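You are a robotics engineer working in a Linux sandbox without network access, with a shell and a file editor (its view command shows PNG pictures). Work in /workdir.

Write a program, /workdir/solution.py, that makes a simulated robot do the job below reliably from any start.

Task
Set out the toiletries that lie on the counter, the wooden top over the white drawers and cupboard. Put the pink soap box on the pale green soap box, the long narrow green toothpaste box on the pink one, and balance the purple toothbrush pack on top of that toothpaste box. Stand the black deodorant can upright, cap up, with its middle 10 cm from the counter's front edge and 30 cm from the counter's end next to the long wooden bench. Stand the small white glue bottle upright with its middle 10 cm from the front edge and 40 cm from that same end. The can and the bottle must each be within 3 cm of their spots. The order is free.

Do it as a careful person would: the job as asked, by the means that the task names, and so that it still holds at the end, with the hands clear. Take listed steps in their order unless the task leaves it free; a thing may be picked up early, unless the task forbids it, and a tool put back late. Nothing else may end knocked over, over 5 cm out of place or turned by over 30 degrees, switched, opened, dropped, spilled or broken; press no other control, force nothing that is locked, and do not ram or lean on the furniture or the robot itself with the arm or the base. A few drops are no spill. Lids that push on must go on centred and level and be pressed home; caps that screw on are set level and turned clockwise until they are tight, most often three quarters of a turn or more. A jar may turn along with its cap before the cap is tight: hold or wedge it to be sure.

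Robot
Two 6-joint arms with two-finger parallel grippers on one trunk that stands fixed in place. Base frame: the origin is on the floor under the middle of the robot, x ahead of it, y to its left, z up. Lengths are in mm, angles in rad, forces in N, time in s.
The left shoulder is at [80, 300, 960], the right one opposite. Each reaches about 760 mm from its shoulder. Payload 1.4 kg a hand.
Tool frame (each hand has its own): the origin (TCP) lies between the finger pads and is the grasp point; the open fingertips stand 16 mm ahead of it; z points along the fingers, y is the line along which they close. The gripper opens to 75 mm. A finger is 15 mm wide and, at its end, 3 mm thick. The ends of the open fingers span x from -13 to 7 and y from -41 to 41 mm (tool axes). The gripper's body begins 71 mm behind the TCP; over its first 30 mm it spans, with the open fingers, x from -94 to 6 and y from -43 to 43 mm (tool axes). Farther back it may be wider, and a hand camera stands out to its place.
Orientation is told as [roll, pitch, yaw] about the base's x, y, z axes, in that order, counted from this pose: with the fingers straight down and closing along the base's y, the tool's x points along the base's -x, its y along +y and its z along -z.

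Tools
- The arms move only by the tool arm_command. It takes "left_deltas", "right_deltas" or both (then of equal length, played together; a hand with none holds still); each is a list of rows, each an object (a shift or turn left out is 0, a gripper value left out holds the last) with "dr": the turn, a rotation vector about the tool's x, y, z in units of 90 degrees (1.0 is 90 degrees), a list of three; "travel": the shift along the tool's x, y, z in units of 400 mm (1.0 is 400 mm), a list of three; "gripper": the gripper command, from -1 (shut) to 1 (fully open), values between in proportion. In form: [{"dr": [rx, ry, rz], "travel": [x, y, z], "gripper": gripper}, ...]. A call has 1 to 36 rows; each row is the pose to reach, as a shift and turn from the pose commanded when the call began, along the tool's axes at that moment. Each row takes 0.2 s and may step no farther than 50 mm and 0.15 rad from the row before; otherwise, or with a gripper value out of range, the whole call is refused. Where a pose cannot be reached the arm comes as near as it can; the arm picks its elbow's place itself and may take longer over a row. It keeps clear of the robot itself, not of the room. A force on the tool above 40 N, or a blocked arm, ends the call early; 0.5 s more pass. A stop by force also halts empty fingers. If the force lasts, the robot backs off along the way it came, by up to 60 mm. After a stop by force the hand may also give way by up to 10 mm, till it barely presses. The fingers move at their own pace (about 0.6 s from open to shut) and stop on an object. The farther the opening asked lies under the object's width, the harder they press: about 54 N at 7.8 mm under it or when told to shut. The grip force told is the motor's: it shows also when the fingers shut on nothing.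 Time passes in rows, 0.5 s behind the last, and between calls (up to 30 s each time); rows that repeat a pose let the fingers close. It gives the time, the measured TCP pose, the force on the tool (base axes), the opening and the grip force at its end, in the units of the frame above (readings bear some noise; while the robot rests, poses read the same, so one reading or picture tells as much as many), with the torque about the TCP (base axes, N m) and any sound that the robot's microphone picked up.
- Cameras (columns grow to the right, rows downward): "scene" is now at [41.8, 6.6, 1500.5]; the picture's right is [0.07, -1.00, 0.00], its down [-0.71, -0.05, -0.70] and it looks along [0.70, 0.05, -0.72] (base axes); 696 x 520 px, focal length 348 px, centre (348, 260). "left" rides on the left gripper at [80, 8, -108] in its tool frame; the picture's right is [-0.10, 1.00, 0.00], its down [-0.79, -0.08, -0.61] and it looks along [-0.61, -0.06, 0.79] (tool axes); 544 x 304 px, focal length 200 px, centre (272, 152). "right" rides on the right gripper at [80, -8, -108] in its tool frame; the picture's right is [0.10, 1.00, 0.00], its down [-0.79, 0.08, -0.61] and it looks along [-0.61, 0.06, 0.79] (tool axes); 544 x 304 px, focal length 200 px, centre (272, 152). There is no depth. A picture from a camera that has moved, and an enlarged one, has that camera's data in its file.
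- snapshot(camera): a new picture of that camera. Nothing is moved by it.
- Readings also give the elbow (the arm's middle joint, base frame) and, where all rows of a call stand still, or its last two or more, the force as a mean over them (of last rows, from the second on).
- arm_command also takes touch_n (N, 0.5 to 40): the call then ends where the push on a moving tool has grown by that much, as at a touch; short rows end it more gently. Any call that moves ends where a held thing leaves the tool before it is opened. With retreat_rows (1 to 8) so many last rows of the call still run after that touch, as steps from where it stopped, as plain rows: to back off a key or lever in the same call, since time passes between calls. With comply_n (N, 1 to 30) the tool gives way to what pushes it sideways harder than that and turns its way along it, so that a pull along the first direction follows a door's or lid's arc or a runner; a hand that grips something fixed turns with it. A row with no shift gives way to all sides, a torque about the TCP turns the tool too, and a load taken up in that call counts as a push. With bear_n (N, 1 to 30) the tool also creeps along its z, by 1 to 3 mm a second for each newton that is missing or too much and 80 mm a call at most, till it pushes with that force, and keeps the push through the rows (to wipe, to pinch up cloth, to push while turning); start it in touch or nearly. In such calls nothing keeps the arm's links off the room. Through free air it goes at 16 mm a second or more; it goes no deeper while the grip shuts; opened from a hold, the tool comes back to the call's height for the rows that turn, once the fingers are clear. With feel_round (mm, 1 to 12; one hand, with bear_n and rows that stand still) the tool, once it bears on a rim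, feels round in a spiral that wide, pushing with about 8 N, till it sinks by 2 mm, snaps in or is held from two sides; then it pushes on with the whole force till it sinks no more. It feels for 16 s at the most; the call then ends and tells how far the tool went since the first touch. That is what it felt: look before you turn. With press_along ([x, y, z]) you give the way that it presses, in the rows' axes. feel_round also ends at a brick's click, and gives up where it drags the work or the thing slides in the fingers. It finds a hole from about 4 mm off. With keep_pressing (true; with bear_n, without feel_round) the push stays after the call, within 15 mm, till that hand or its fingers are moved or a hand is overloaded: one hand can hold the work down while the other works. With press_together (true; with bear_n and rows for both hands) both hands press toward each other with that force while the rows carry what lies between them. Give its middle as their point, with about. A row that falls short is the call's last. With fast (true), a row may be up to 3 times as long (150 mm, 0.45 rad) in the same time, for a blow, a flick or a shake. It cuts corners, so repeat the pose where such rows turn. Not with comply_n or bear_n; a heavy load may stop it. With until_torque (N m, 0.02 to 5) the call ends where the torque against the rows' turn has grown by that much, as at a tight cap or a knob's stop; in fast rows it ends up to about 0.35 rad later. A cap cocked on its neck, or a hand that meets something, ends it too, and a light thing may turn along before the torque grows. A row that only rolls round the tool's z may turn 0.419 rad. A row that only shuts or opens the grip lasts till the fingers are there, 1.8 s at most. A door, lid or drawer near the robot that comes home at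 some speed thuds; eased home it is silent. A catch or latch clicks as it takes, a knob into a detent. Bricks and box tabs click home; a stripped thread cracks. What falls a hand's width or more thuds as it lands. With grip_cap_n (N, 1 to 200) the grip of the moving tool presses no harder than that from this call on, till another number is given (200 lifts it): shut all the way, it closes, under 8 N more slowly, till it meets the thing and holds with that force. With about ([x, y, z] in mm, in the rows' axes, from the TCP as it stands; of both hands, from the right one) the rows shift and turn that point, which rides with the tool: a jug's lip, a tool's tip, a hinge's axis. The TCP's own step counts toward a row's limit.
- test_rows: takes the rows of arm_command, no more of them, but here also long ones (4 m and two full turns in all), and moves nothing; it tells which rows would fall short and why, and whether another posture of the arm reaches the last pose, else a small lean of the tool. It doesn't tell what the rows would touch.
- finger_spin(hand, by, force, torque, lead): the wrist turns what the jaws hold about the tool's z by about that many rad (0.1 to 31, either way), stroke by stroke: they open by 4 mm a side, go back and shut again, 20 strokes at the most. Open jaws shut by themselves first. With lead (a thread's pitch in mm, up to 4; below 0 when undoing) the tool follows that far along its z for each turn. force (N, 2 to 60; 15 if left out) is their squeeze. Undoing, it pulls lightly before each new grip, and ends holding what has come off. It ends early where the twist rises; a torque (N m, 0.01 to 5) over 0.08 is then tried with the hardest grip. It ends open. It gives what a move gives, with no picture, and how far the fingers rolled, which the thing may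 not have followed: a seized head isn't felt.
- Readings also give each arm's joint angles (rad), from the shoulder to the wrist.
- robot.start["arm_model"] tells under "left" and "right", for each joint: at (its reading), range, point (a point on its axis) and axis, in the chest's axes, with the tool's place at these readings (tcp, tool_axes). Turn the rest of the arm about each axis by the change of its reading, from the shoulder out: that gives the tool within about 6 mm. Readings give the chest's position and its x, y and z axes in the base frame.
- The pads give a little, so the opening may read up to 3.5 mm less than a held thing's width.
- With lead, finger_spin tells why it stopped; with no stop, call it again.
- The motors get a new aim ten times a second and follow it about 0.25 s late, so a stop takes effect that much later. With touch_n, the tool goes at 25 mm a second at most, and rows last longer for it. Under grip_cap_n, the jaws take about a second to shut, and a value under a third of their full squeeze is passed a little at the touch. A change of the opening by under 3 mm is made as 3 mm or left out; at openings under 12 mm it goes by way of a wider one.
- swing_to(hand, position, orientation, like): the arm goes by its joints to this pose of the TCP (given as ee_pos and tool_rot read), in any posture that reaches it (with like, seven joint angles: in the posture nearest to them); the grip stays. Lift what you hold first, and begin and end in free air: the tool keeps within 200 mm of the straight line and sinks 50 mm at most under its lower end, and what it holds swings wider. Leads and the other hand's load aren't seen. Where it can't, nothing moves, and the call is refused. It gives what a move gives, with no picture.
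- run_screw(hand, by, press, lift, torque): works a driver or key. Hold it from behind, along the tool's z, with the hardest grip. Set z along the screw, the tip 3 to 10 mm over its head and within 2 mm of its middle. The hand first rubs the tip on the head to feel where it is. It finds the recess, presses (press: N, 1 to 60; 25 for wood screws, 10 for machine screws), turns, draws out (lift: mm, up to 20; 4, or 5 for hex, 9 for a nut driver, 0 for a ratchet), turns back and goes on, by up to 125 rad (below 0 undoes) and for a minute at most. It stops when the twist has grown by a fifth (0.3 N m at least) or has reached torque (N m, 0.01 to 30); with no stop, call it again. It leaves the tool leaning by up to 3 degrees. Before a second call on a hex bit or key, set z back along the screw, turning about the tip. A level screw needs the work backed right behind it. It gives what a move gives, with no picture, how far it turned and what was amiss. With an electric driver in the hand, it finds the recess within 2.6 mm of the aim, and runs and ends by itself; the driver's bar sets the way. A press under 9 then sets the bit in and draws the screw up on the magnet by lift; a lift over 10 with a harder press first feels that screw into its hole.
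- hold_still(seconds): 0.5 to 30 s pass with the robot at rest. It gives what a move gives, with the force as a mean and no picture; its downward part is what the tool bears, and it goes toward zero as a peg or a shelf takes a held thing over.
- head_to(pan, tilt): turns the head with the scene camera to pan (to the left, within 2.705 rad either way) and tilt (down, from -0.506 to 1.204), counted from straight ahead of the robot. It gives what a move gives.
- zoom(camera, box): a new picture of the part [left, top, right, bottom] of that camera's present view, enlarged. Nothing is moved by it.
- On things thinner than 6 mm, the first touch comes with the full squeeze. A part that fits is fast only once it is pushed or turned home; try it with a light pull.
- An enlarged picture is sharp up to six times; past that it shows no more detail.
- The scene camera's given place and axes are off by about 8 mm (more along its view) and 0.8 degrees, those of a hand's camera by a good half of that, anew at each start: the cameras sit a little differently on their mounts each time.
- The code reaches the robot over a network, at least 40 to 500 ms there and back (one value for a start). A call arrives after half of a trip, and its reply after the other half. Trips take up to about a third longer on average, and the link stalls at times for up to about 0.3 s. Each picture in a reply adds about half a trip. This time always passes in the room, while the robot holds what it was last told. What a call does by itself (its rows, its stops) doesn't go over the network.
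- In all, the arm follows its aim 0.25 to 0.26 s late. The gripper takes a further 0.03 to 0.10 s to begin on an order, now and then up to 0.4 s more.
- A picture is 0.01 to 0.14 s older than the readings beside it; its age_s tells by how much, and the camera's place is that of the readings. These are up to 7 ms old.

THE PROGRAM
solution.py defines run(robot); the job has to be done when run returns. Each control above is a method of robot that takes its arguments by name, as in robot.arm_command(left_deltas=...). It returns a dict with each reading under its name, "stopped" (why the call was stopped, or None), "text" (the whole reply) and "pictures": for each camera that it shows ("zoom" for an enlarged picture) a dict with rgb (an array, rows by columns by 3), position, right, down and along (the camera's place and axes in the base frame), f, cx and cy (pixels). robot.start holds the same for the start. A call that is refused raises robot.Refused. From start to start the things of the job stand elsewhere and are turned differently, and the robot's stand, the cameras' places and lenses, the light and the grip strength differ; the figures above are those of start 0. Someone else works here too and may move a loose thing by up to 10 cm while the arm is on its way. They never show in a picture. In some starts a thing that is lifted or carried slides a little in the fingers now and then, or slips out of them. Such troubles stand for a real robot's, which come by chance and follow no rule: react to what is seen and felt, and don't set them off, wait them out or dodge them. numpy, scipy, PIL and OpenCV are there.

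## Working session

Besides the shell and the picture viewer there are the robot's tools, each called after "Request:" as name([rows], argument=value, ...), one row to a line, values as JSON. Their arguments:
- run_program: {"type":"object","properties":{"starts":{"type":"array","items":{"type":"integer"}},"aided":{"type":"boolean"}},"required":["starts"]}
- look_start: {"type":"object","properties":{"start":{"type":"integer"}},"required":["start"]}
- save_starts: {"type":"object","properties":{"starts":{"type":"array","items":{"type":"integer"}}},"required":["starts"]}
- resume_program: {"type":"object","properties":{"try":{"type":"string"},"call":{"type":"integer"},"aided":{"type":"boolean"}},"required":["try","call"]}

Start 0 reads:
time_s: 0.0
left_ee_pos: [306.4, 301.0, 1032.1]
left_tool_rot: [0.005, -0.003, -0.004]
left_wrist_force: [0.0, -0.1, -0.1]
left_ft_torque: [0.0, 0.01, -0.01]
left_gripper_width: 75.0
left_gripper_force: 0.1
left_joint angles: [0.0, 0.084, 0.0, 1.529, 1.525, 1.576, -0.003]
left_elbow: [101.9, 300.0, 1223.0]
right_ee_pos: [237.8, -461.5, 1033.9]
right_tool_rot: [0.002, -0.005, -0.005]
right_wrist_force: [0.3, 0.1, 0.0]
right_ft_torque: [0.02, -0.03, -0.02]
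right_gripper_width: 75.0
right_gripper_force: 0.1
right_joint angles: [-0.632, 0.024, 0.0, 1.585, 1.529, 1.567, -0.627]
right_elbow: [81.1, -316.0, 1223.9]
chest position: [-0.1, -0.0, 960.0]
chest axes: [[1.0, 0.0, 0.0], [0.0, 1.0, 0.0], [0.0, 0.0, 1.0]]
head pan, tilt: [0.075, 0.798]
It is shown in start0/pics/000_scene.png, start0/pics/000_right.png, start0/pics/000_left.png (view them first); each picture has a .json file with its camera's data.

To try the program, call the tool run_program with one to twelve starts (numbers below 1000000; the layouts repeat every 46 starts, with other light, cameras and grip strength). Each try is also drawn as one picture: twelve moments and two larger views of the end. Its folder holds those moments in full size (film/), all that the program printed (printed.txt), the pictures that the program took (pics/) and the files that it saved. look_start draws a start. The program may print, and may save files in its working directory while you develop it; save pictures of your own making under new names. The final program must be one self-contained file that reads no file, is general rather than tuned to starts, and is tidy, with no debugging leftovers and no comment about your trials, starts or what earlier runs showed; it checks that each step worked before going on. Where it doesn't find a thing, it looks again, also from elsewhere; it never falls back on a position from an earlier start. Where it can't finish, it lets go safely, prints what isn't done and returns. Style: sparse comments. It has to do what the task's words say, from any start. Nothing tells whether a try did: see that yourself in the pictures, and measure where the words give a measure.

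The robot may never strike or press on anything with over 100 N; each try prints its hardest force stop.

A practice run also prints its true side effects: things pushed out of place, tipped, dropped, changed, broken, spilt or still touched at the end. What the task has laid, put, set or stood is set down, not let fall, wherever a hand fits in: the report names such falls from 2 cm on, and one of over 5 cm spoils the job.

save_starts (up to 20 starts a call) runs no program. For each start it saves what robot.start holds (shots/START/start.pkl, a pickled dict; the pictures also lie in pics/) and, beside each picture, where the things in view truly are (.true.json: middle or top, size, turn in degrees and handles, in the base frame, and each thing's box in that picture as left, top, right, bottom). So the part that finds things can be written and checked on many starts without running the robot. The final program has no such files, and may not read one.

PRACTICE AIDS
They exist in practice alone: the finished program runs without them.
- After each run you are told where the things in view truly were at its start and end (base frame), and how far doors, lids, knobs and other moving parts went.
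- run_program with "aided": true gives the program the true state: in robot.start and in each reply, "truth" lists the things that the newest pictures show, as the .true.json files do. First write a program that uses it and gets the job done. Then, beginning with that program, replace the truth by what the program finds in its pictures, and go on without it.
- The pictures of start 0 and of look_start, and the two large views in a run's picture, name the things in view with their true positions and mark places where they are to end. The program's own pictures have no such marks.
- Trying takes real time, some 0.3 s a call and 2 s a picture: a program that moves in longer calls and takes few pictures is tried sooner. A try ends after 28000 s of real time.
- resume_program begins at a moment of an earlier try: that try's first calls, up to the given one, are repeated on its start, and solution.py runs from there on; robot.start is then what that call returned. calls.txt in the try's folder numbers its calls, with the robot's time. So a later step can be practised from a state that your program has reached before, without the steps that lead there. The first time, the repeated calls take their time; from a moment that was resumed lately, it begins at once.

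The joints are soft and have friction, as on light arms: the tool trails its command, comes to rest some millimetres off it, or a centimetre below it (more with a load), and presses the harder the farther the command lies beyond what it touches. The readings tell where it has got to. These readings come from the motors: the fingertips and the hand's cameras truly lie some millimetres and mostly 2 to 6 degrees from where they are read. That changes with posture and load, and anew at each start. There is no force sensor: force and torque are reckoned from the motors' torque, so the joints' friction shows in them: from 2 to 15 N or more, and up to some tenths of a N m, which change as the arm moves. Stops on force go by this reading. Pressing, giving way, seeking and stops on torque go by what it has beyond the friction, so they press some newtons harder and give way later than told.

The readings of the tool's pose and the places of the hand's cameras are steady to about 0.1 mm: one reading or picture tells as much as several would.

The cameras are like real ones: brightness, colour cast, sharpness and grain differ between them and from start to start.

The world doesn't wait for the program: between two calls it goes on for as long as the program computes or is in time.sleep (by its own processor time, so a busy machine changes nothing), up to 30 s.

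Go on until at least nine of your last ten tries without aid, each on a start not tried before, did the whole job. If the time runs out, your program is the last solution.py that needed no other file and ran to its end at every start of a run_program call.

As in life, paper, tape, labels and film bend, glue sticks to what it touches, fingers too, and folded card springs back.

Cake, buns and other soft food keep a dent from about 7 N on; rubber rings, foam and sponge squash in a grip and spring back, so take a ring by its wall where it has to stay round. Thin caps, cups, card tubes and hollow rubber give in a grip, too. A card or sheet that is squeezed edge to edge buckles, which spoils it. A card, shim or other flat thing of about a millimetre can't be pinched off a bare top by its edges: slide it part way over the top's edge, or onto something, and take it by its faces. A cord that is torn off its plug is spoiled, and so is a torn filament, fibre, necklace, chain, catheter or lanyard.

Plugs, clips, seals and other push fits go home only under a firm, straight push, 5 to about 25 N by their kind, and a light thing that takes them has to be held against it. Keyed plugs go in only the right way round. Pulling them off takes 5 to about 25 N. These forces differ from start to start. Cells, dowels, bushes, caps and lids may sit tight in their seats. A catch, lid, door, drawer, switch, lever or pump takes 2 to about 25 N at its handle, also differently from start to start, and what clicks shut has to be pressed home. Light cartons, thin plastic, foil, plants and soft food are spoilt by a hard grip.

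```bash
cd /workdir; ls -laR . | head -50; cat start0/pics/*.json; nproc; python3 -V; python3 -c "import cv2, scipy, numpy; print(cv2.__version__, scipy.__version__, numpy.__version__)"; pip list 2>/dev/null
```

```text
.:
total 16
drwxr-xr-x  4 agent agent 4096 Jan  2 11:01 .
drwxr-xr-x 22 root  root  4096 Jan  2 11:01 ..
drwxr-xr-x  2 agent agent 4096 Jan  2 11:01 pics
drwxr-xr-x  3 agent agent 4096 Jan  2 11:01 start0

./pics:
total 8
drwxr-xr-x 2 agent agent 4096 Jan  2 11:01 .
drwxr-xr-x 4 agent agent 4096 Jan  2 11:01 ..

./start0:
total 12
drwxr-xr-x 3 agent agent 4096 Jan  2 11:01 .
drwxr-xr-x 4 agent agent 4096 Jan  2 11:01 ..
drwxr-xr-x 2 agent agent 4096 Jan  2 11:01 pics

./start0/pics:
total 960
drwxr-xr-x 2 agent agent   4096 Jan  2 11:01 .
drwxr-xr-x 3 agent agent   4096 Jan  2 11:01 ..
-rw-r--r-- 1 agent agent    195 Jan  1  1970 000_left.json
-rw-r--r-- 1 agent agent 275086 Jan  1  1970 000_left.png
-rw-r--r-- 1 agent agent    198 Jan  1  1970 000_right.json
-rw-r--r-- 1 agent agent 238069 Jan  1  1970 000_right.png
-rw-r--r-- 1 agent agent    192 Jan  1  1970 000_scene.json
-rw-r--r-- 1 agent agent 439577 Jan  1  1970 000_scene.png
{"position": [226.3, 308.5, 1139.1], "right": [0.1019, 0.9948, 0.0047], "down": [0.7856, -0.0834, 0.6131], "along": [0.6103, -0.0588, -0.79], "f": 200.4, "cx": 272.0, "cy": 152.0, "age_s": 0.102}{"position": [156.8, -468.6, 1141.5], "right": [-0.0928, 0.9957, -0.0008], "down": [0.7853, 0.0737, 0.6148], "along": [0.6122, 0.0563, -0.7888], "f": 200.4, "cx": 272.0, "cy": 152.0, "age_s": 0.102}{"position": [41.8, 6.6, 1500.5], "right": [0.0745, -0.9972, 0.0], "down": [-0.7138, -0.0533, -0.6983], "along": [0.6963, 0.052, -0.7158], "f": 348.3, "cx": 348.0, "cy": 260.0, "age_s": 0.086}2
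Python 3.13.15
4.12.0 1.16.1 2.3.5
```

View /workdir/start0/pics/000_scene.png

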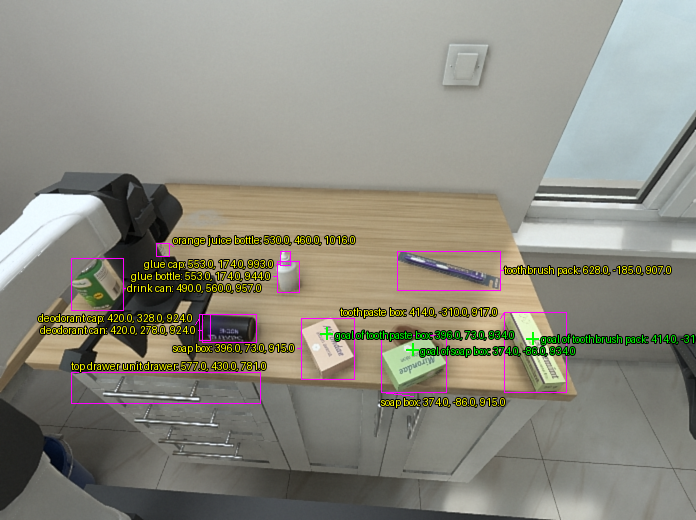

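View /workdir/start0/pics/000_right.png

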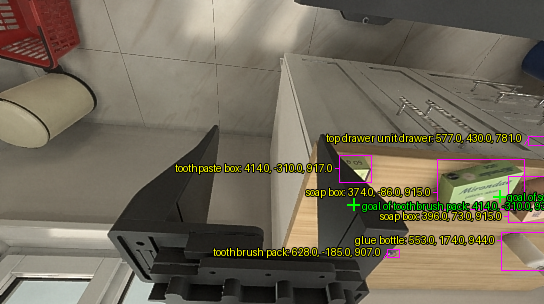

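View /workdir/start0/pics/000_left.png

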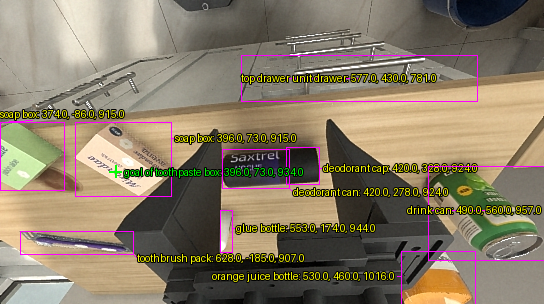

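Request:
save_starts(starts=[0,1,2,3,4,5,6,7,8,9,10,11,12,13,14,15,16,17,18,19])

```text
shots/0: start.pkl, pics/000_scene.true.json, pics/000_right.true.json, pics/000_left.true.json
shots/1: start.pkl, pics/000_scene.true.json, pics/000_right.true.json, pics/000_left.true.json
shots/2: start.pkl, pics/000_scene.true.json, pics/000_right.true.json, pics/000_left.true.json
shots/3: start.pkl, pics/000_scene.true.json, pics/000_right.true.json, pics/000_left.true.json
shots/4: start.pkl, pics/000_scene.true.json, pics/000_right.true.json, pics/000_left.true.json
shots/5: start.pkl, pics/000_scene.true.json, pics/000_right.true.json, pics/000_left.true.json
shots/6: start.pkl, pics/000_scene.true.json, pics/000_right.true.json, pics/000_left.true.json
shots/7: start.pkl, pics/000_scene.true.json, pics/000_right.true.json, pics/000_left.true.json
shots/8: start.pkl, pics/000_scene.true.json, pics/000_right.true.json, pics/000_left.true.json
shots/9: start.pkl, pics/000_scene.true.json, pics/000_right.true.json, pics/000_left.true.json
shots/10: start.pkl, pics/000_scene.true.json, pics/000_right.true.json, pics/000_left.true.json
start 11: the simulator could not run this start; take another
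shots/12: start.pkl, pics/000_scene.true.json, pics/000_right.true.json, pics/000_left.true.json
shots/13: start.pkl, pics/000_scene.true.json, pics/000_right.true.json, pics/000_left.true.json
shots/14: start.pkl, pics/000_scene.true.json, pics/000_right.true.json, pics/000_left.true.json
shots/15: start.pkl, pics/000_scene.true.json, pics/000_right.true.json, pics/000_left.true.json
shots/16: start.pkl, pics/000_scene.true.json, pics/000_right.true.json, pics/000_left.true.json
shots/17: start.pkl, pics/000_scene.true.json, pics/000_right.true.json, pics/000_left.true.json
shots/18: start.pkl, pics/000_scene.true.json, pics/000_right.true.json, pics/000_left.true.json
shots/19: start.pkl, pics/000_scene.true.json, pics/000_right.true.json, pics/000_left.true.json
```

Request:
look_start(start=1)

```text
time_s: 0.0
left_ee_pos: [307.1, 300.4, 884.7]
left_tool_rot: [-0.007, -0.007, 0.0]
left_wrist_force: [-0.5, 0.6, 0.2]
left_ft_torque: [0.01, 0.02, 0.0]
left_gripper_width: 75.0
left_gripper_force: 0.1
left_joint angles: [-0.005, 0.136, 0.0, 2.065, 0.932, 1.564, -0.005]
left_elbow: [115.9, 300.0, 1222.1]
right_ee_pos: [306.5, -300.2, 884.2]
right_tool_rot: [-0.009, -0.005, 0.01]
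right_wrist_force: [0.1, 1.1, -0.2]
right_ft_torque: [-0.01, 0.01, -0.01]
right_gripper_width: 75.0
right_gripper_force: 0.1
right_joint angles: [0.005, 0.138, 0.0, 2.066, 0.932, 1.58, -0.005]
right_elbow: [116.1, -300.0, 1220.9]
chest position: [-0.1, -0.0, 959.9]
chest axes: [[1.0, 0.0, 0.0], [0.0, 1.0, 0.0], [0.0, 0.0, 1.0]]
head pan, tilt: [-0.072, 0.71]
pictures: runs/002_start1/pics/000_scene.png, runs/002_start1/pics/000_right.png, runs/002_start1/pics/000_left.png
```

Request:
save_starts(starts=[20,21,22,23,24,25,26,27,28,29,30,31,32,33,34,35,36,37,38,39])

```text
shots/20: start.pkl, pics/000_scene.true.json, pics/000_right.true.json, pics/000_left.true.json
shots/21: start.pkl, pics/000_scene.true.json, pics/000_right.true.json, pics/000_left.true.json
shots/22: start.pkl, pics/000_scene.true.json, pics/000_right.true.json, pics/000_left.true.json
shots/23: start.pkl, pics/000_scene.true.json, pics/000_right.true.json, pics/000_left.true.json
shots/24: start.pkl, pics/000_scene.true.json, pics/000_right.true.json, pics/000_left.true.json
shots/25: start.pkl, pics/000_scene.true.json, pics/000_right.true.json, pics/000_left.true.json
shots/26: start.pkl, pics/000_scene.true.json, pics/000_right.true.json, pics/000_left.true.json
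shots/27: start.pkl, pics/000_scene.true.json, pics/000_right.true.json, pics/000_left.true.json
shots/28: start.pkl, pics/000_scene.true.json, pics/000_right.true.json, pics/000_left.true.json
shots/29: start.pkl, pics/000_scene.true.json, pics/000_right.true.json, pics/000_left.true.json
start 30: the simulator could not run this start; take another
shots/31: start.pkl, pics/000_scene.true.json, pics/000_right.true.json, pics/000_left.true.json
shots/32: start.pkl, pics/000_scene.true.json, pics/000_right.true.json, pics/000_left.true.json
shots/33: start.pkl, pics/000_scene.true.json, pics/000_right.true.json, pics/000_left.true.json
start 34: the simulator could not run this start; take another
shots/35: start.pkl, pics/000_scene.true.json, pics/000_right.true.json, pics/000_left.true.json
shots/36: start.pkl, pics/000_scene.true.json, pics/000_right.true.json, pics/000_left.true.json
shots/37: start.pkl, pics/000_scene.true.json, pics/000_right.true.json, pics/000_left.true.json
shots/38: start.pkl, pics/000_scene.true.json, pics/000_right.true.json, pics/000_left.true.json
shots/39: start.pkl, pics/000_scene.true.json, pics/000_right.true.json, pics/000_left.true.json
```

```bash
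cd /workdir; cat shots/0/pics/000_scene.true.json; python3 -c "
import pickle
s=pickle.load(open('shots/0/start.pkl','rb'))
for k,v in s.items():
    if k=='pictures':
        for c,p in v.items(): print(c,{a:(b if a!='rgb' else b.shape) for a,b in p.items()})
    else: print(k,repr(v))
"
```

```text
{"time_s": 0.0, "things": [{"name": "soap box", "centre": [396.0, 73.0, 915.0], "size": [96.0, 64.0, 31.0], "yaw": -149.0, "tilt": 0, "foot_top_z": [900.0, 931.0], "box": [301, 318, 354, 379]}, {"name": "soap box", "centre": [374.0, -86.0, 915.0], "size": [96.0, 64.0, 31.0], "yaw": 117.0, "tilt": 0, "foot_top_z": [900.0, 931.0], "box": [381, 335, 446, 392]}, {"name": "toothpaste box", "centre": [414.0, -310.0, 917.0], "size": [146.0, 40.0, 34.0], "yaw": -173.0, "tilt": 0, "foot_top_z": [900.0, 933.0], "box": [504, 312, 566, 392]}, {"name": "toothbrush pack", "centre": [628.0, -185.0, 907.0], "size": [236.0, 36.0, 15.0], "yaw": 71.0, "tilt": 0, "foot_top_z": [900.0, 915.0], "box": [397, 251, 500, 290]}, {"name": "deodorant can", "centre": [420.0, 278.0, 924.0], "size": [49.0, 49.0, 116.0], "yaw": 180.0, "tilt": 90, "foot_top_z": [898.0, 950.0], "box": [202, 314, 256, 342]}, {"name": "counter", "top": [618.0, 130.0, 900.0], "size": [960.0, 500.0], "yaw": 90.0}, {"name": "glue bottle", "centre": [553.0, 174.0, 944.0], "size": [43.0, 32.0, 88.0], "yaw": 120.0, "tilt": 0, "foot_top_z": [900.0, 988.0], "box": [277, 261, 299, 292]}, {"name": "deodorant cap", "centre": [420.0, 328.0, 924.0], "size": [49.0, 49.0, 40.0], "yaw": 180.0, "tilt": 90, "foot_top_z": [898.0, 950.0], "box": [199, 314, 210, 340]}, {"name": "orange juice bottle", "centre": [530.0, 460.0, 1016.0], "size": [74.0, 74.0, 233.0], "yaw": -100.0, "tilt": 0, "foot_top_z": [900.0, 1133.0], "box": [156, 243, 169, 256]},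 {"name": "glue cap", "centre": [553.0, 174.0, 993.0], "size": [19.0, 19.0, 30.0], "yaw": 120.0, "tilt": 0, "foot_top_z": [978.0, 1008.0], "box": [280, 251, 290, 265]}, {"name": "drink can", "centre": [490.0, 560.0, 957.0], "size": [66.0, 66.0, 115.0], "yaw": -100.0, "tilt": 0, "foot_top_z": [900.0, 1015.0], "box": [71, 258, 123, 310]}, {"name": "top drawer unit drawer", "centre": [577.0, 430.0, 781.0], "handles": [[330.0, 430.0, 797.0]], "moves": "slides", "axis": [-1.0, 0.0, 0.0], "now": 0.0, "shut_open": [0.0, 475.0], "box": [71, 372, 260, 403]}]}stopped None
text 'time_s: 0.0\nleft_ee_pos: [306.4, 301.0, 1032.1]\nleft_tool_rot: [0.005, -0.003, -0.004]\nleft_wrist_force: [0.0, -0.1, -0.1]\nleft_ft_torque: [0.0, 0.01, -0.01]\nleft_gripper_width: 75.0\nleft_gripper_force: 0.1\nleft_joint angles: [0.0, 0.084, 0.0, 1.529, 1.525, 1.576, -0.003]\nleft_elbow: [101.9, 300.0, 1223.0]\nright_ee_pos: [237.8, -461.5, 1033.9]\nright_tool_rot: [0.002, -0.005, -0.005]\nright_wrist_force: [0.3, 0.1, 0.0]\nright_ft_torque: [0.02, -0.03, -0.02]\nright_gripper_width: 75.0\nright_gripper_force: 0.1\nright_joint angles: [-0.632, 0.024, 0.0, 1.585, 1.529, 1.567, -0.627]\nright_elbow: [81.1, -316.0, 1223.9]\nchest position: [-0.1, -0.0, 960.0]\nchest axes: [[1.0, 0.0, 0.0], [0.0, 1.0, 0.0], [0.0, 0.0, 1.0]]\nhead pan, tilt: [0.075, 0.798]'
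time_s 0.0
left_ee_pos [306.4, 301.0, 1032.1]
left_tool_rot [0.005, -0.003, -0.004]
left_wrist_force [0.0, -0.1, -0.1]
left_ft_torque [0.0, 0.01, -0.01]
left_gripper_width 75.0
left_gripper_force 0.1
left_joint angles [0.0, 0.084, 0.0, 1.529, 1.525, 1.576, -0.003]
left_elbow [101.9, 300.0, 1223.0]
right_ee_pos [237.8, -461.5, 1033.9]
right_tool_rot [0.002, -0.005, -0.005]
right_wrist_force [0.3, 0.1, 0.0]
right_ft_torque [0.02, -0.03, -0.02]
right_gripper_width 75.0
right_gripper_force 0.1
right_joint angles [-0.632, 0.024, 0.0, 1.585, 1.529, 1.567, -0.627]
right_elbow [81.1, -316.0, 1223.9]
chest position [-0.1, -0.0, 960.0]
chest axes [[1.0, 0.0, 0.0], [0.0, 1.0, 0.0], [0.0, 0.0, 1.0]]
head pan, tilt [0.075, 0.798]
scene {'position': array([  41.8,    6.6, 1500.5]), 'right': array([ 0.0745, -0.9972,  0.    ]), 'down': array([-0.7138, -0.0533, -0.6983]), 'along': array([ 0.6963,  0.052 , -0.7158]), 'f': 348.3, 'cx': 348.0, 'cy': 260.0, 'age_s': 0.086, 'rgb': (520, 696, 3)}
right {'position': array([ 156.8, -468.6, 1141.5]), 'right': array([-9.280e-02,  9.957e-01, -8.000e-04]), 'down': array([0.7853, 0.0737, 0.6148]), 'along': array([ 0.6122,  0.0563, -0.7888]), 'f': 200.4, 'cx': 272.0, 'cy': 152.0, 'age_s': 0.102, 'rgb': (304, 544, 3)}
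left {'position': array([ 226.3,  308.5, 1139.1]), 'right': array([0.1019, 0.9948, 0.0047]), 'down': array([ 0.7856, -0.0834,  0.6131]), 'along': array([ 0.6103, -0.0588, -0.79  ]), 'f': 200.4, 'cx': 272.0, 'cy': 152.0, 'age_s': 0.102, 'rgb': (304, 544, 3)}
arm_model {'left': {'at': [0.00052, 0.08395, 0.0, 1.52926, 1.52507, 1.57673, -0.00384], 'range': [[-2.58309, 3.01942], [-1.53589, 2.05949], [0.0, 0.0], [0.03491, 3.05433], [-1.53589, 1.53589], [0.03491, 3.10669], [-2.05949, 2.05949]], 'point': [[60.0, 300.0, -40.9], [80.0, 300.0, 0.0], [80.0, 300.0, 0.0], [102.1, 300.0, 263.1], [349.5, 299.8, 312.6], [389.2, 299.8, 238.7], [349.8, 300.1, 203.3]], 'axis': [[0.0, 0.0, -1.0], [0.0005, 1.0, 0.0], [0.0, 0.0, 0.0], [0.0005, 1.0, 0.0], [0.0005, 1.0, 0.0], [1.0, -0.0005, 0.0032], [-0.0032, -0.0059, 1.0]], 'slides': [False, False, False, False, False, False, False], 'tcp': [306.2, 301.0, 72.2], 'tool_axes': [[-1.0, 0.0043, -0.0032], [0.0043, 1.0, 0.0059], [0.0032, 0.0059, -1.0]]}, 'right': {'at': [-0.63146, 0.02426, 0.0, 1.58511, 1.52891, 1.56731, -0.62692], 'range': [[-2.58309, 3.01942], [-1.53589, 2.05949], [0.0, 0.0], [0.03491, 3.05433], [-1.53589, 1.53589], [0.03491, 3.10669], [-2.05949, 2.05949]], 'point': [[60.0, -300.0, -40.9], [76.2, -311.8, 0.0], [76.2, -311.8, 0.0], [81.3, -315.6, 263.9], [280.8, -461.5, 314.4], [312.9, -485.0, 240.5], [281.2, -461.6, 205.1]], 'axis': [[0.0, 0.0, 1.0], [0.5903, 0.8071, 0.0], [0.0, 0.0, 0.0], [0.5903, 0.8071, 0.0], [0.5903, 0.8071, 0.0], [-0.8071, 0.5903, -0.0033], [0.0047, 0.0009, -1.0]], 'slides': [False, False, False, False, False, False, False], 'tcp': [237.8, -461.3, 73.9], 'tool_axes': [[-1.0, 0.0045, -0.0047], [0.0045, 1.0, 0.0009], [0.0047, 0.0009, -1.0]]}}
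```

Request:
save_starts(starts=[40,41,42,43,44,45,46,47,57,76,80])

```text
shots/40: start.pkl, pics/000_scene.true.json, pics/000_right.true.json, pics/000_left.true.json
shots/41: start.pkl, pics/000_scene.true.json, pics/000_right.true.json, pics/000_left.true.json
shots/42: start.pkl, pics/000_scene.true.json, pics/000_right.true.json, pics/000_left.true.json
shots/43: start.pkl, pics/000_scene.true.json, pics/000_right.true.json, pics/000_left.true.json
shots/44: start.pkl, pics/000_scene.true.json, pics/000_right.true.json, pics/000_left.true.json
shots/45: start.pkl, pics/000_scene.true.json, pics/000_right.true.json, pics/000_left.true.json
shots/46: start.pkl, pics/000_scene.true.json, pics/000_right.true.json, pics/000_left.true.json
shots/47: start.pkl, pics/000_scene.true.json, pics/000_right.true.json, pics/000_left.true.json
start 57: the simulator could not run this start; take another
shots/76: start.pkl, pics/000_scene.true.json, pics/000_right.true.json, pics/000_left.true.json
start 80: the simulator could not run this start; take another
```

```bash
cd /workdir; mkdir -p dev; cat > dev/sheet.py <<'E'
import pickle,sys,os,numpy as np,cv2
ids=sorted(int(d) for d in os.listdir('shots') if os.path.exists(f'shots/{d}/start.pkl'))
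ims=[]
for i in ids:
    s=pickle.load(open(f'shots/{i}/start.pkl','rb'))
    im=s['pictures']['scene']['rgb'][:,:,::-1].copy()
    cv2.putText(im,str(i),(10,40),0,1.2,(0,0,255),2)
    ims.append(im)
for k in range(0,len(ims),6):
    g=ims[k:k+6]
    while len(g)<6: g.append(g[0]*0)
    cv2.imwrite(f'dev/sheet{k//6}.jpg',np.vstack([np.hstack(g[:3]),np.hstack(g[3:])]),[1,90])
print(len(ims))
E
python3 dev/sheet.py
```

```text
46
```

View /workdir/dev/sheet0.jpg

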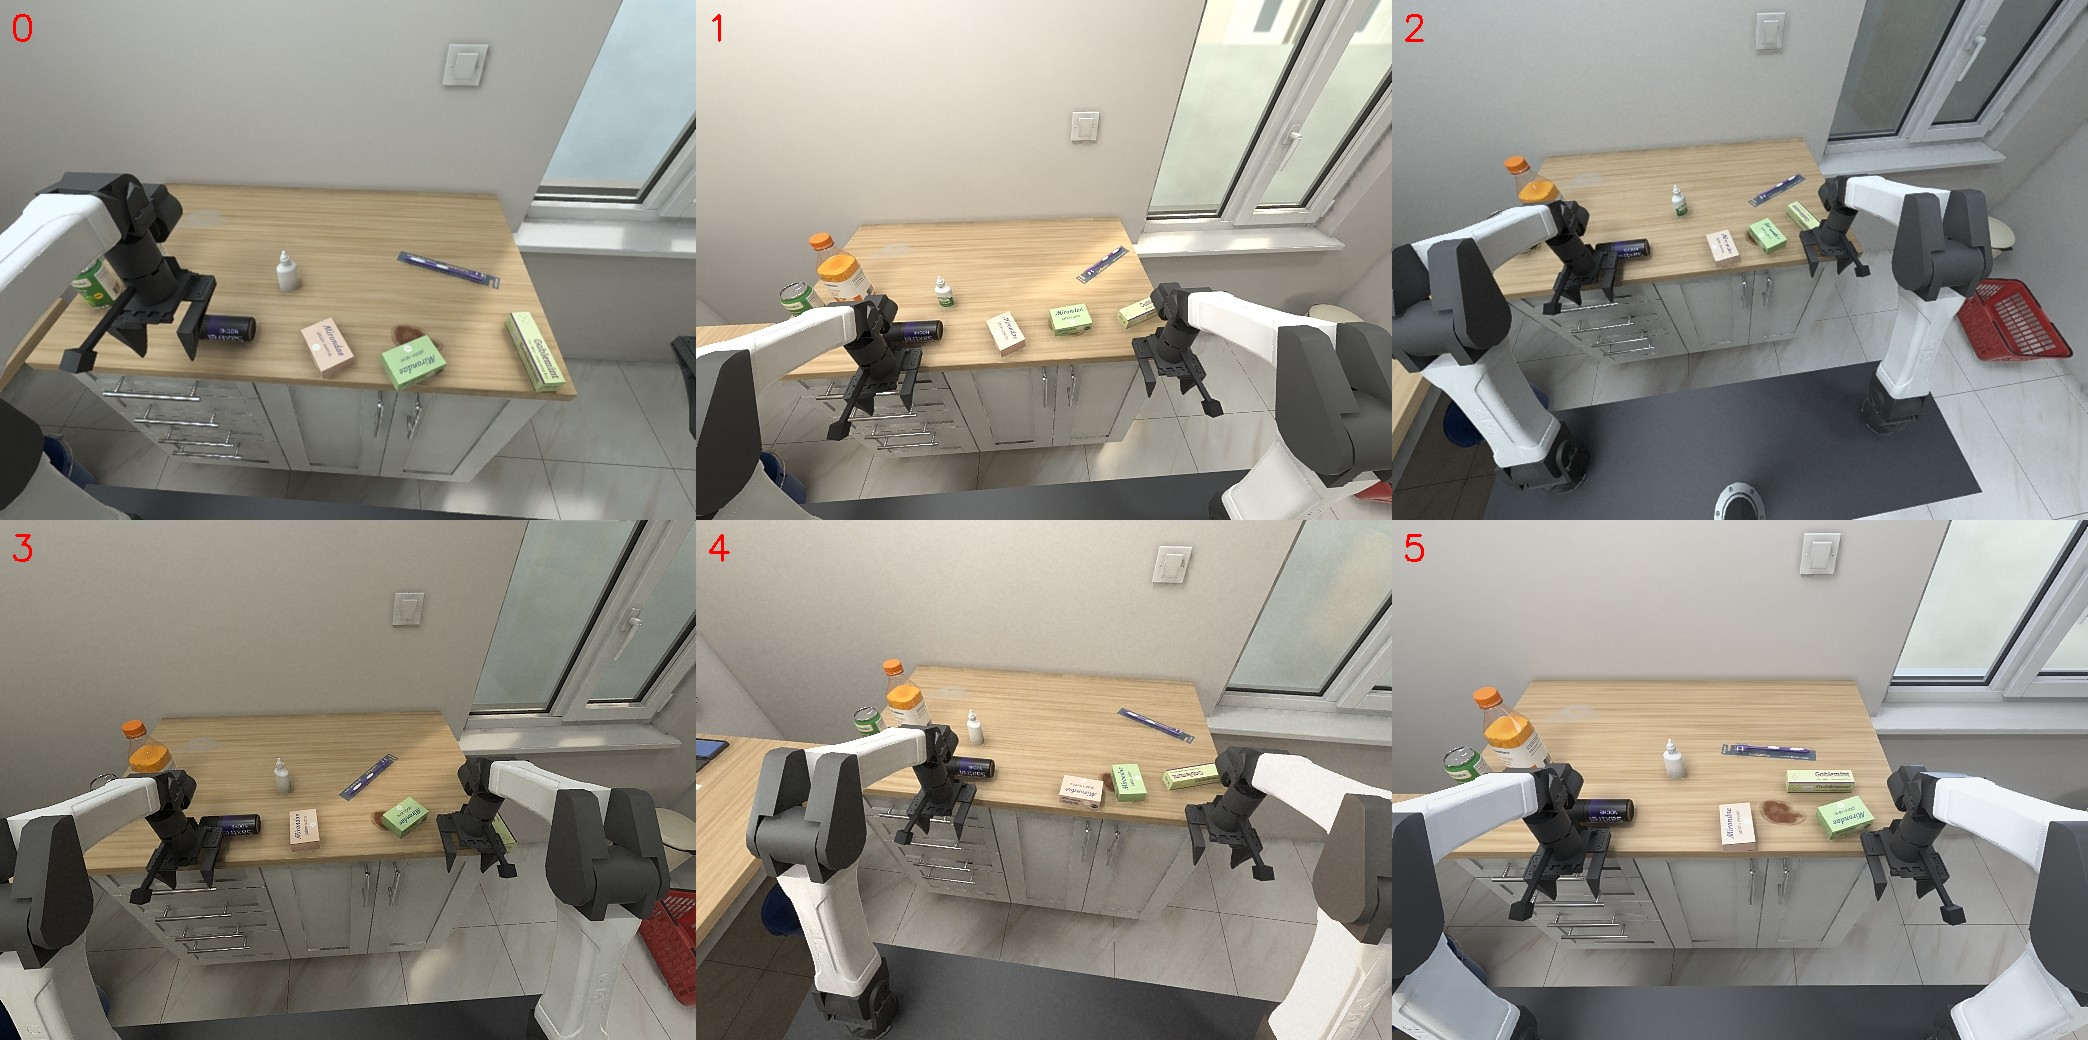

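View /workdir/dev/sheet1.jpg

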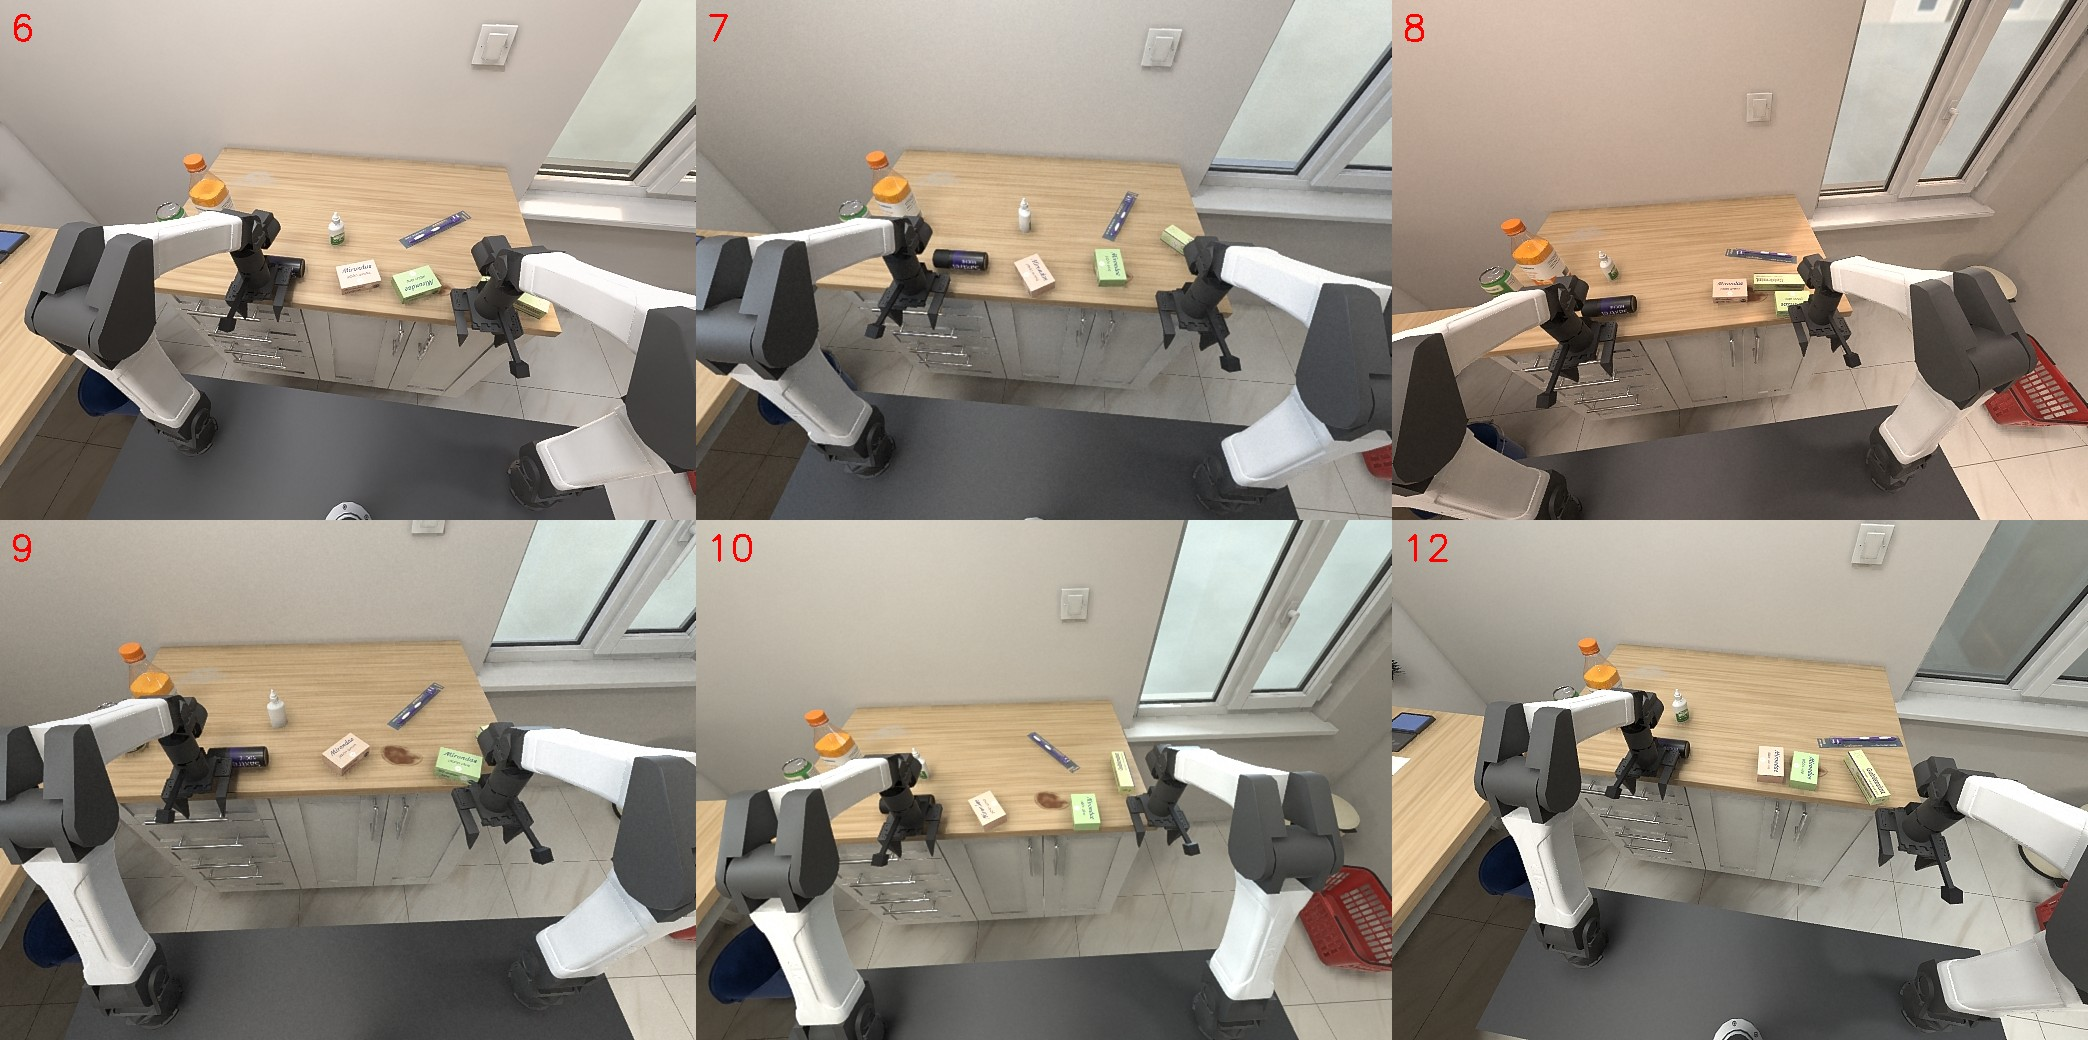

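```bash
cd /workdir; cat > dev/tab.py <<'E'
import pickle,json,os,numpy as np
ids=sorted(int(d) for d in os.listdir('shots') if os.path.exists(f'shots/{d}/start.pkl'))
names={}
for i in ids:
    s=pickle.load(open(f'shots/{i}/start.pkl','rb'))
    T={}
    for c in ['scene','left','right']:
        for t in json.load(open(f'shots/{i}/pics/000_{c}.true.json'))['things']:
            T[(t['name'],tuple(t.get('centre',t.get('top',[]))))]=t
    out=[]
    for (n,c),t in T.items():
        names.setdefault(n,set()).add(tuple(t.get('size',[])))
        if n in('counter',): out.insert(0,f"C{[int(x) for x in c]} y{t['yaw']:.0f} {t['size']}")
        elif n in ('deodorant can','glue bottle'): out.append(f"{n[:4]}{[int(x) for x in c]} y{t['yaw']:.0f} t{t['tilt']:.0f}")
    print(i,'ch',s['chest position'][2],' '.join(out))
for n,v in names.items(): print(n,v)
E
python3 dev/tab.py
```

```text
0 ch 960.0 C[618, 130, 900] y90 [960.0, 500.0] deod[420, 278, 924] y180 t90 glue[553, 174, 944] y120 t0
1 ch 959.9 C[668, 130, 900] y90 [960.0, 500.0] deod[470, 278, 924] y180 t90 glue[573, 226, 944] y-97 t0
2 ch 959.9 deod[520, 228, 924] y180 t90 glue[662, 80, 944] y-50 t0
3 ch 960.0 C[718, 80, 900] y90 [960.0, 500.0] deod[520, 228, 924] y180 t90 glue[659, 124, 944] y49 t0
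4 ch 959.8 C[768, 130, 900] y90 [960.0, 500.0] deod[570, 278, 924] y180 t90 glue[694, 297, 944] y61 t0
5 ch 960.0 C[668, 130, 900] y90 [960.0, 500.0] deod[470, 278, 924] y180 t90 glue[594, 143, 944] y75 t0
6 ch 959.9 C[618, 80, 900] y90 [960.0, 500.0] deod[421, 228, 924] y180 t90 glue[536, 104, 944] y-54 t0
7 ch 960.0 deod[470, 228, 924] y180 t90 glue[619, 90, 944] y26 t0
8 ch 960.0 C[668, 130, 900] y90 [960.0, 500.0] deod[470, 278, 924] y180 t90 glue[600, 310, 944] y-10 t0
9 ch 960.0 C[718, 80, 900] y90 [960.0, 500.0] deod[520, 228, 924] y180 t90 glue[654, 155, 944] y113 t0
10 ch 959.9 C[718, 180, 900] y90 [960.0, 500.0] deod[520, 328, 924] y180 t90 glue[646, 326, 944] y-128 t0
12 ch 959.9 C[718, 130, 900] y90 [960.0, 500.0] deod[520, 278, 924] y180 t90 glue[657, 274, 944] y-43 t0
13 ch 959.9 C[618, 80, 900] y90 [960.0, 500.0] deod[420, 228, 924] y180 t90
14 ch 960.0 C[668, 130, 900] y90 [960.0, 500.0] deod[470, 278, 924] y180 t90 glue[577, 220, 944] y-76 t0
15 ch 960.1 C[668, 130, 900] y90 [960.0, 500.0] deod[470, 278, 924] y180 t90 glue[577, 188, 944] y-161 t0
16 ch 959.9 C[668, 180, 900] y90 [960.0, 500.0] deod[470, 328, 924] y180 t90 glue[576, 376, 944] y141 t0
17 ch 960.2 C[668, 130, 900] y90 [960.0, 500.0] deod[470, 278, 924] y180 t90 glue[610, 175, 944] y-101 t0
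18 ch 959.9 C[768, 30, 900] y90 [960.0, 500.0] deod[570, 178, 924] y180 t90 glue[672, 50, 944] y155 t0
19 ch 960.0 C[668, 130, 900] y90 [960.0, 500.0] deod[470, 278, 924] y180 t90 glue[587, 267, 944] y-118 t0
20 ch 960.0 C[668, 180, 900] y90 [960.0, 500.0] deod[470, 328, 924] y180 t90 glue[600, 264, 944] y27 t0
21 ch 959.9 C[668, 80, 900] y90 [960.0, 500.0] deod[470, 228, 924] y180 t90 glue[589, 152, 944] y116 t0
22 ch 960.0 C[668, 130, 900] y90 [960.0, 500.0] deod[470, 278, 924] y180 t90 glue[582, 183, 944] y-105 t0
23 ch 959.9 C[668, 130, 900] y90 [960.0, 500.0] deod[470, 278, 924] y180 t90 glue[597, 172, 944] y-163 t0
24 ch 959.9 C[718, 130, 900] y90 [960.0, 500.0] deod[520, 278, 924] y180 t90 glue[625, 131, 944] y-59 t0
25 ch 960.0 C[668, 80, 900] y90 [960.0, 500.0] deod[470, 228, 924] y180 t90 glue[586, 108, 944] y-131 t0
26 ch 959.9 C[718, 80, 900] y90 [960.0, 500.0] deod[520, 228, 924] y180 t90 glue[632, 223, 944] y100 t0
27 ch 959.9 C[668, 80, 900] y90 [960.0, 500.0] deod[470, 228, 924] y180 t90 glue[578, 85, 944] y-71 t0
28 ch 960.1 C[668, 130, 900] y90 [960.0, 500.0] deod[470, 278, 924] y180 t90 glue[610, 253, 944] y135 t0
29 ch 960.0 C[668, 130, 900] y90 [960.0, 500.0] deod[470, 278, 924] y180 t90 glue[572, 286, 944] y-155 t0
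31 ch 960.0 C[718, 80, 900] y90 [960.0, 500.0] deod[520, 228, 924] y180 t90 glue[639, 236, 944] y-54 t0
32 ch 960.0 C[668, 30, 900] y90 [960.0, 500.0] deod[470, 178, 924] y180 t90 glue[582, 214, 944] y-30 t0
33 ch 960.1 C[668, 180, 900] y90 [960.0, 500.0] deod[470, 328, 924] y180 t90 glue[575, 281, 944] y168 t0
35 ch 960.0 C[718, 80, 900] y90 [960.0, 500.0] deod[520, 228, 924] y180 t90 glue[666, 213, 944] y147 t0
36 ch 960.1 C[668, 80, 900] y90 [960.0, 500.0] deod[470, 228, 924] y180 t90 glue[610, 167, 944] y-16 t0
37 ch 959.9 C[668, 130, 900] y90 [960.0, 500.0] deod[470, 278, 924] y180 t90 glue[606, 180, 944] y103 t0
38 ch 959.9 C[718, 80, 900] y90 [960.0, 500.0] deod[520, 228, 924] y180 t90 glue[622, 244, 944] y136 t0
39 ch 960.0 C[718, 180, 900] y90 [960.0, 500.0] deod[520, 328, 924] y180 t90 glue[658, 299, 944] y72 t0
40 ch 960.2 C[668, 130, 900] y90 [960.0, 500.0] deod[470, 278, 924] y180 t90 glue[597, 164, 944] y-92 t0
41 ch 960.0 C[668, 130, 900] y90 [960.0, 500.0] deod[470, 278, 924] y180 t90 glue[575, 169, 944] y-133 t0
42 ch 960.1 C[668, 130, 900] y90 [960.0, 500.0] deod[470, 278, 924] y180 t90 glue[602, 262, 944] y-77 t0
43 ch 960.1 C[718, 130, 900] y90 [960.0, 500.0] deod[520, 278, 924] y180 t90 glue[654, 278, 944] y52 t0
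44 ch 959.9 C[668, 130, 900] y90 [960.0, 500.0] deod[470, 278, 924] y180 t90 glue[579, 269, 944] y54 t0
45 ch 960.2 C[668, 80, 900] y90 [960.0, 500.0] deod[470, 228, 924] y180 t90 glue[589, 187, 944] y34 t0
46 ch 959.8 C[618, 130, 900] y90 [960.0, 500.0] deod[420, 278, 924] y180 t90 glue[553, 174, 944] y120 t0
47 ch 960.0 C[668, 130, 900] y90 [960.0, 500.0] deod[470, 278, 924] y180 t90 glue[573, 226, 944] y-97 t0
76 ch 960.1 C[718, 130, 900] y90 [960.0, 500.0] deod[520, 278, 924] y180 t90 glue[625, 269, 944] y-58 t0
soap box {(96.0, 64.0, 31.0)}
toothpaste box {(146.0, 40.0, 34.0)}
toothbrush pack {(236.0, 36.0, 15.0)}
deodorant can {(49.0, 49.0, 116.0)}
counter {(960.0, 500.0)}
glue bottle {(43.0, 32.0, 88.0)}
deodorant cap {(49.0, 49.0, 40.0)}
orange juice bottle {(74.0, 74.0, 233.0)}
glue cap {(19.0, 19.0, 30.0)}
drink can {(66.0, 66.0, 115.0)}
top drawer unit drawer {()}
right stock cupboard door {()}
lid {(41.0, 41.0, 15.0)}
second drawer unit drawer {()}
left stock cupboard door {()}
```

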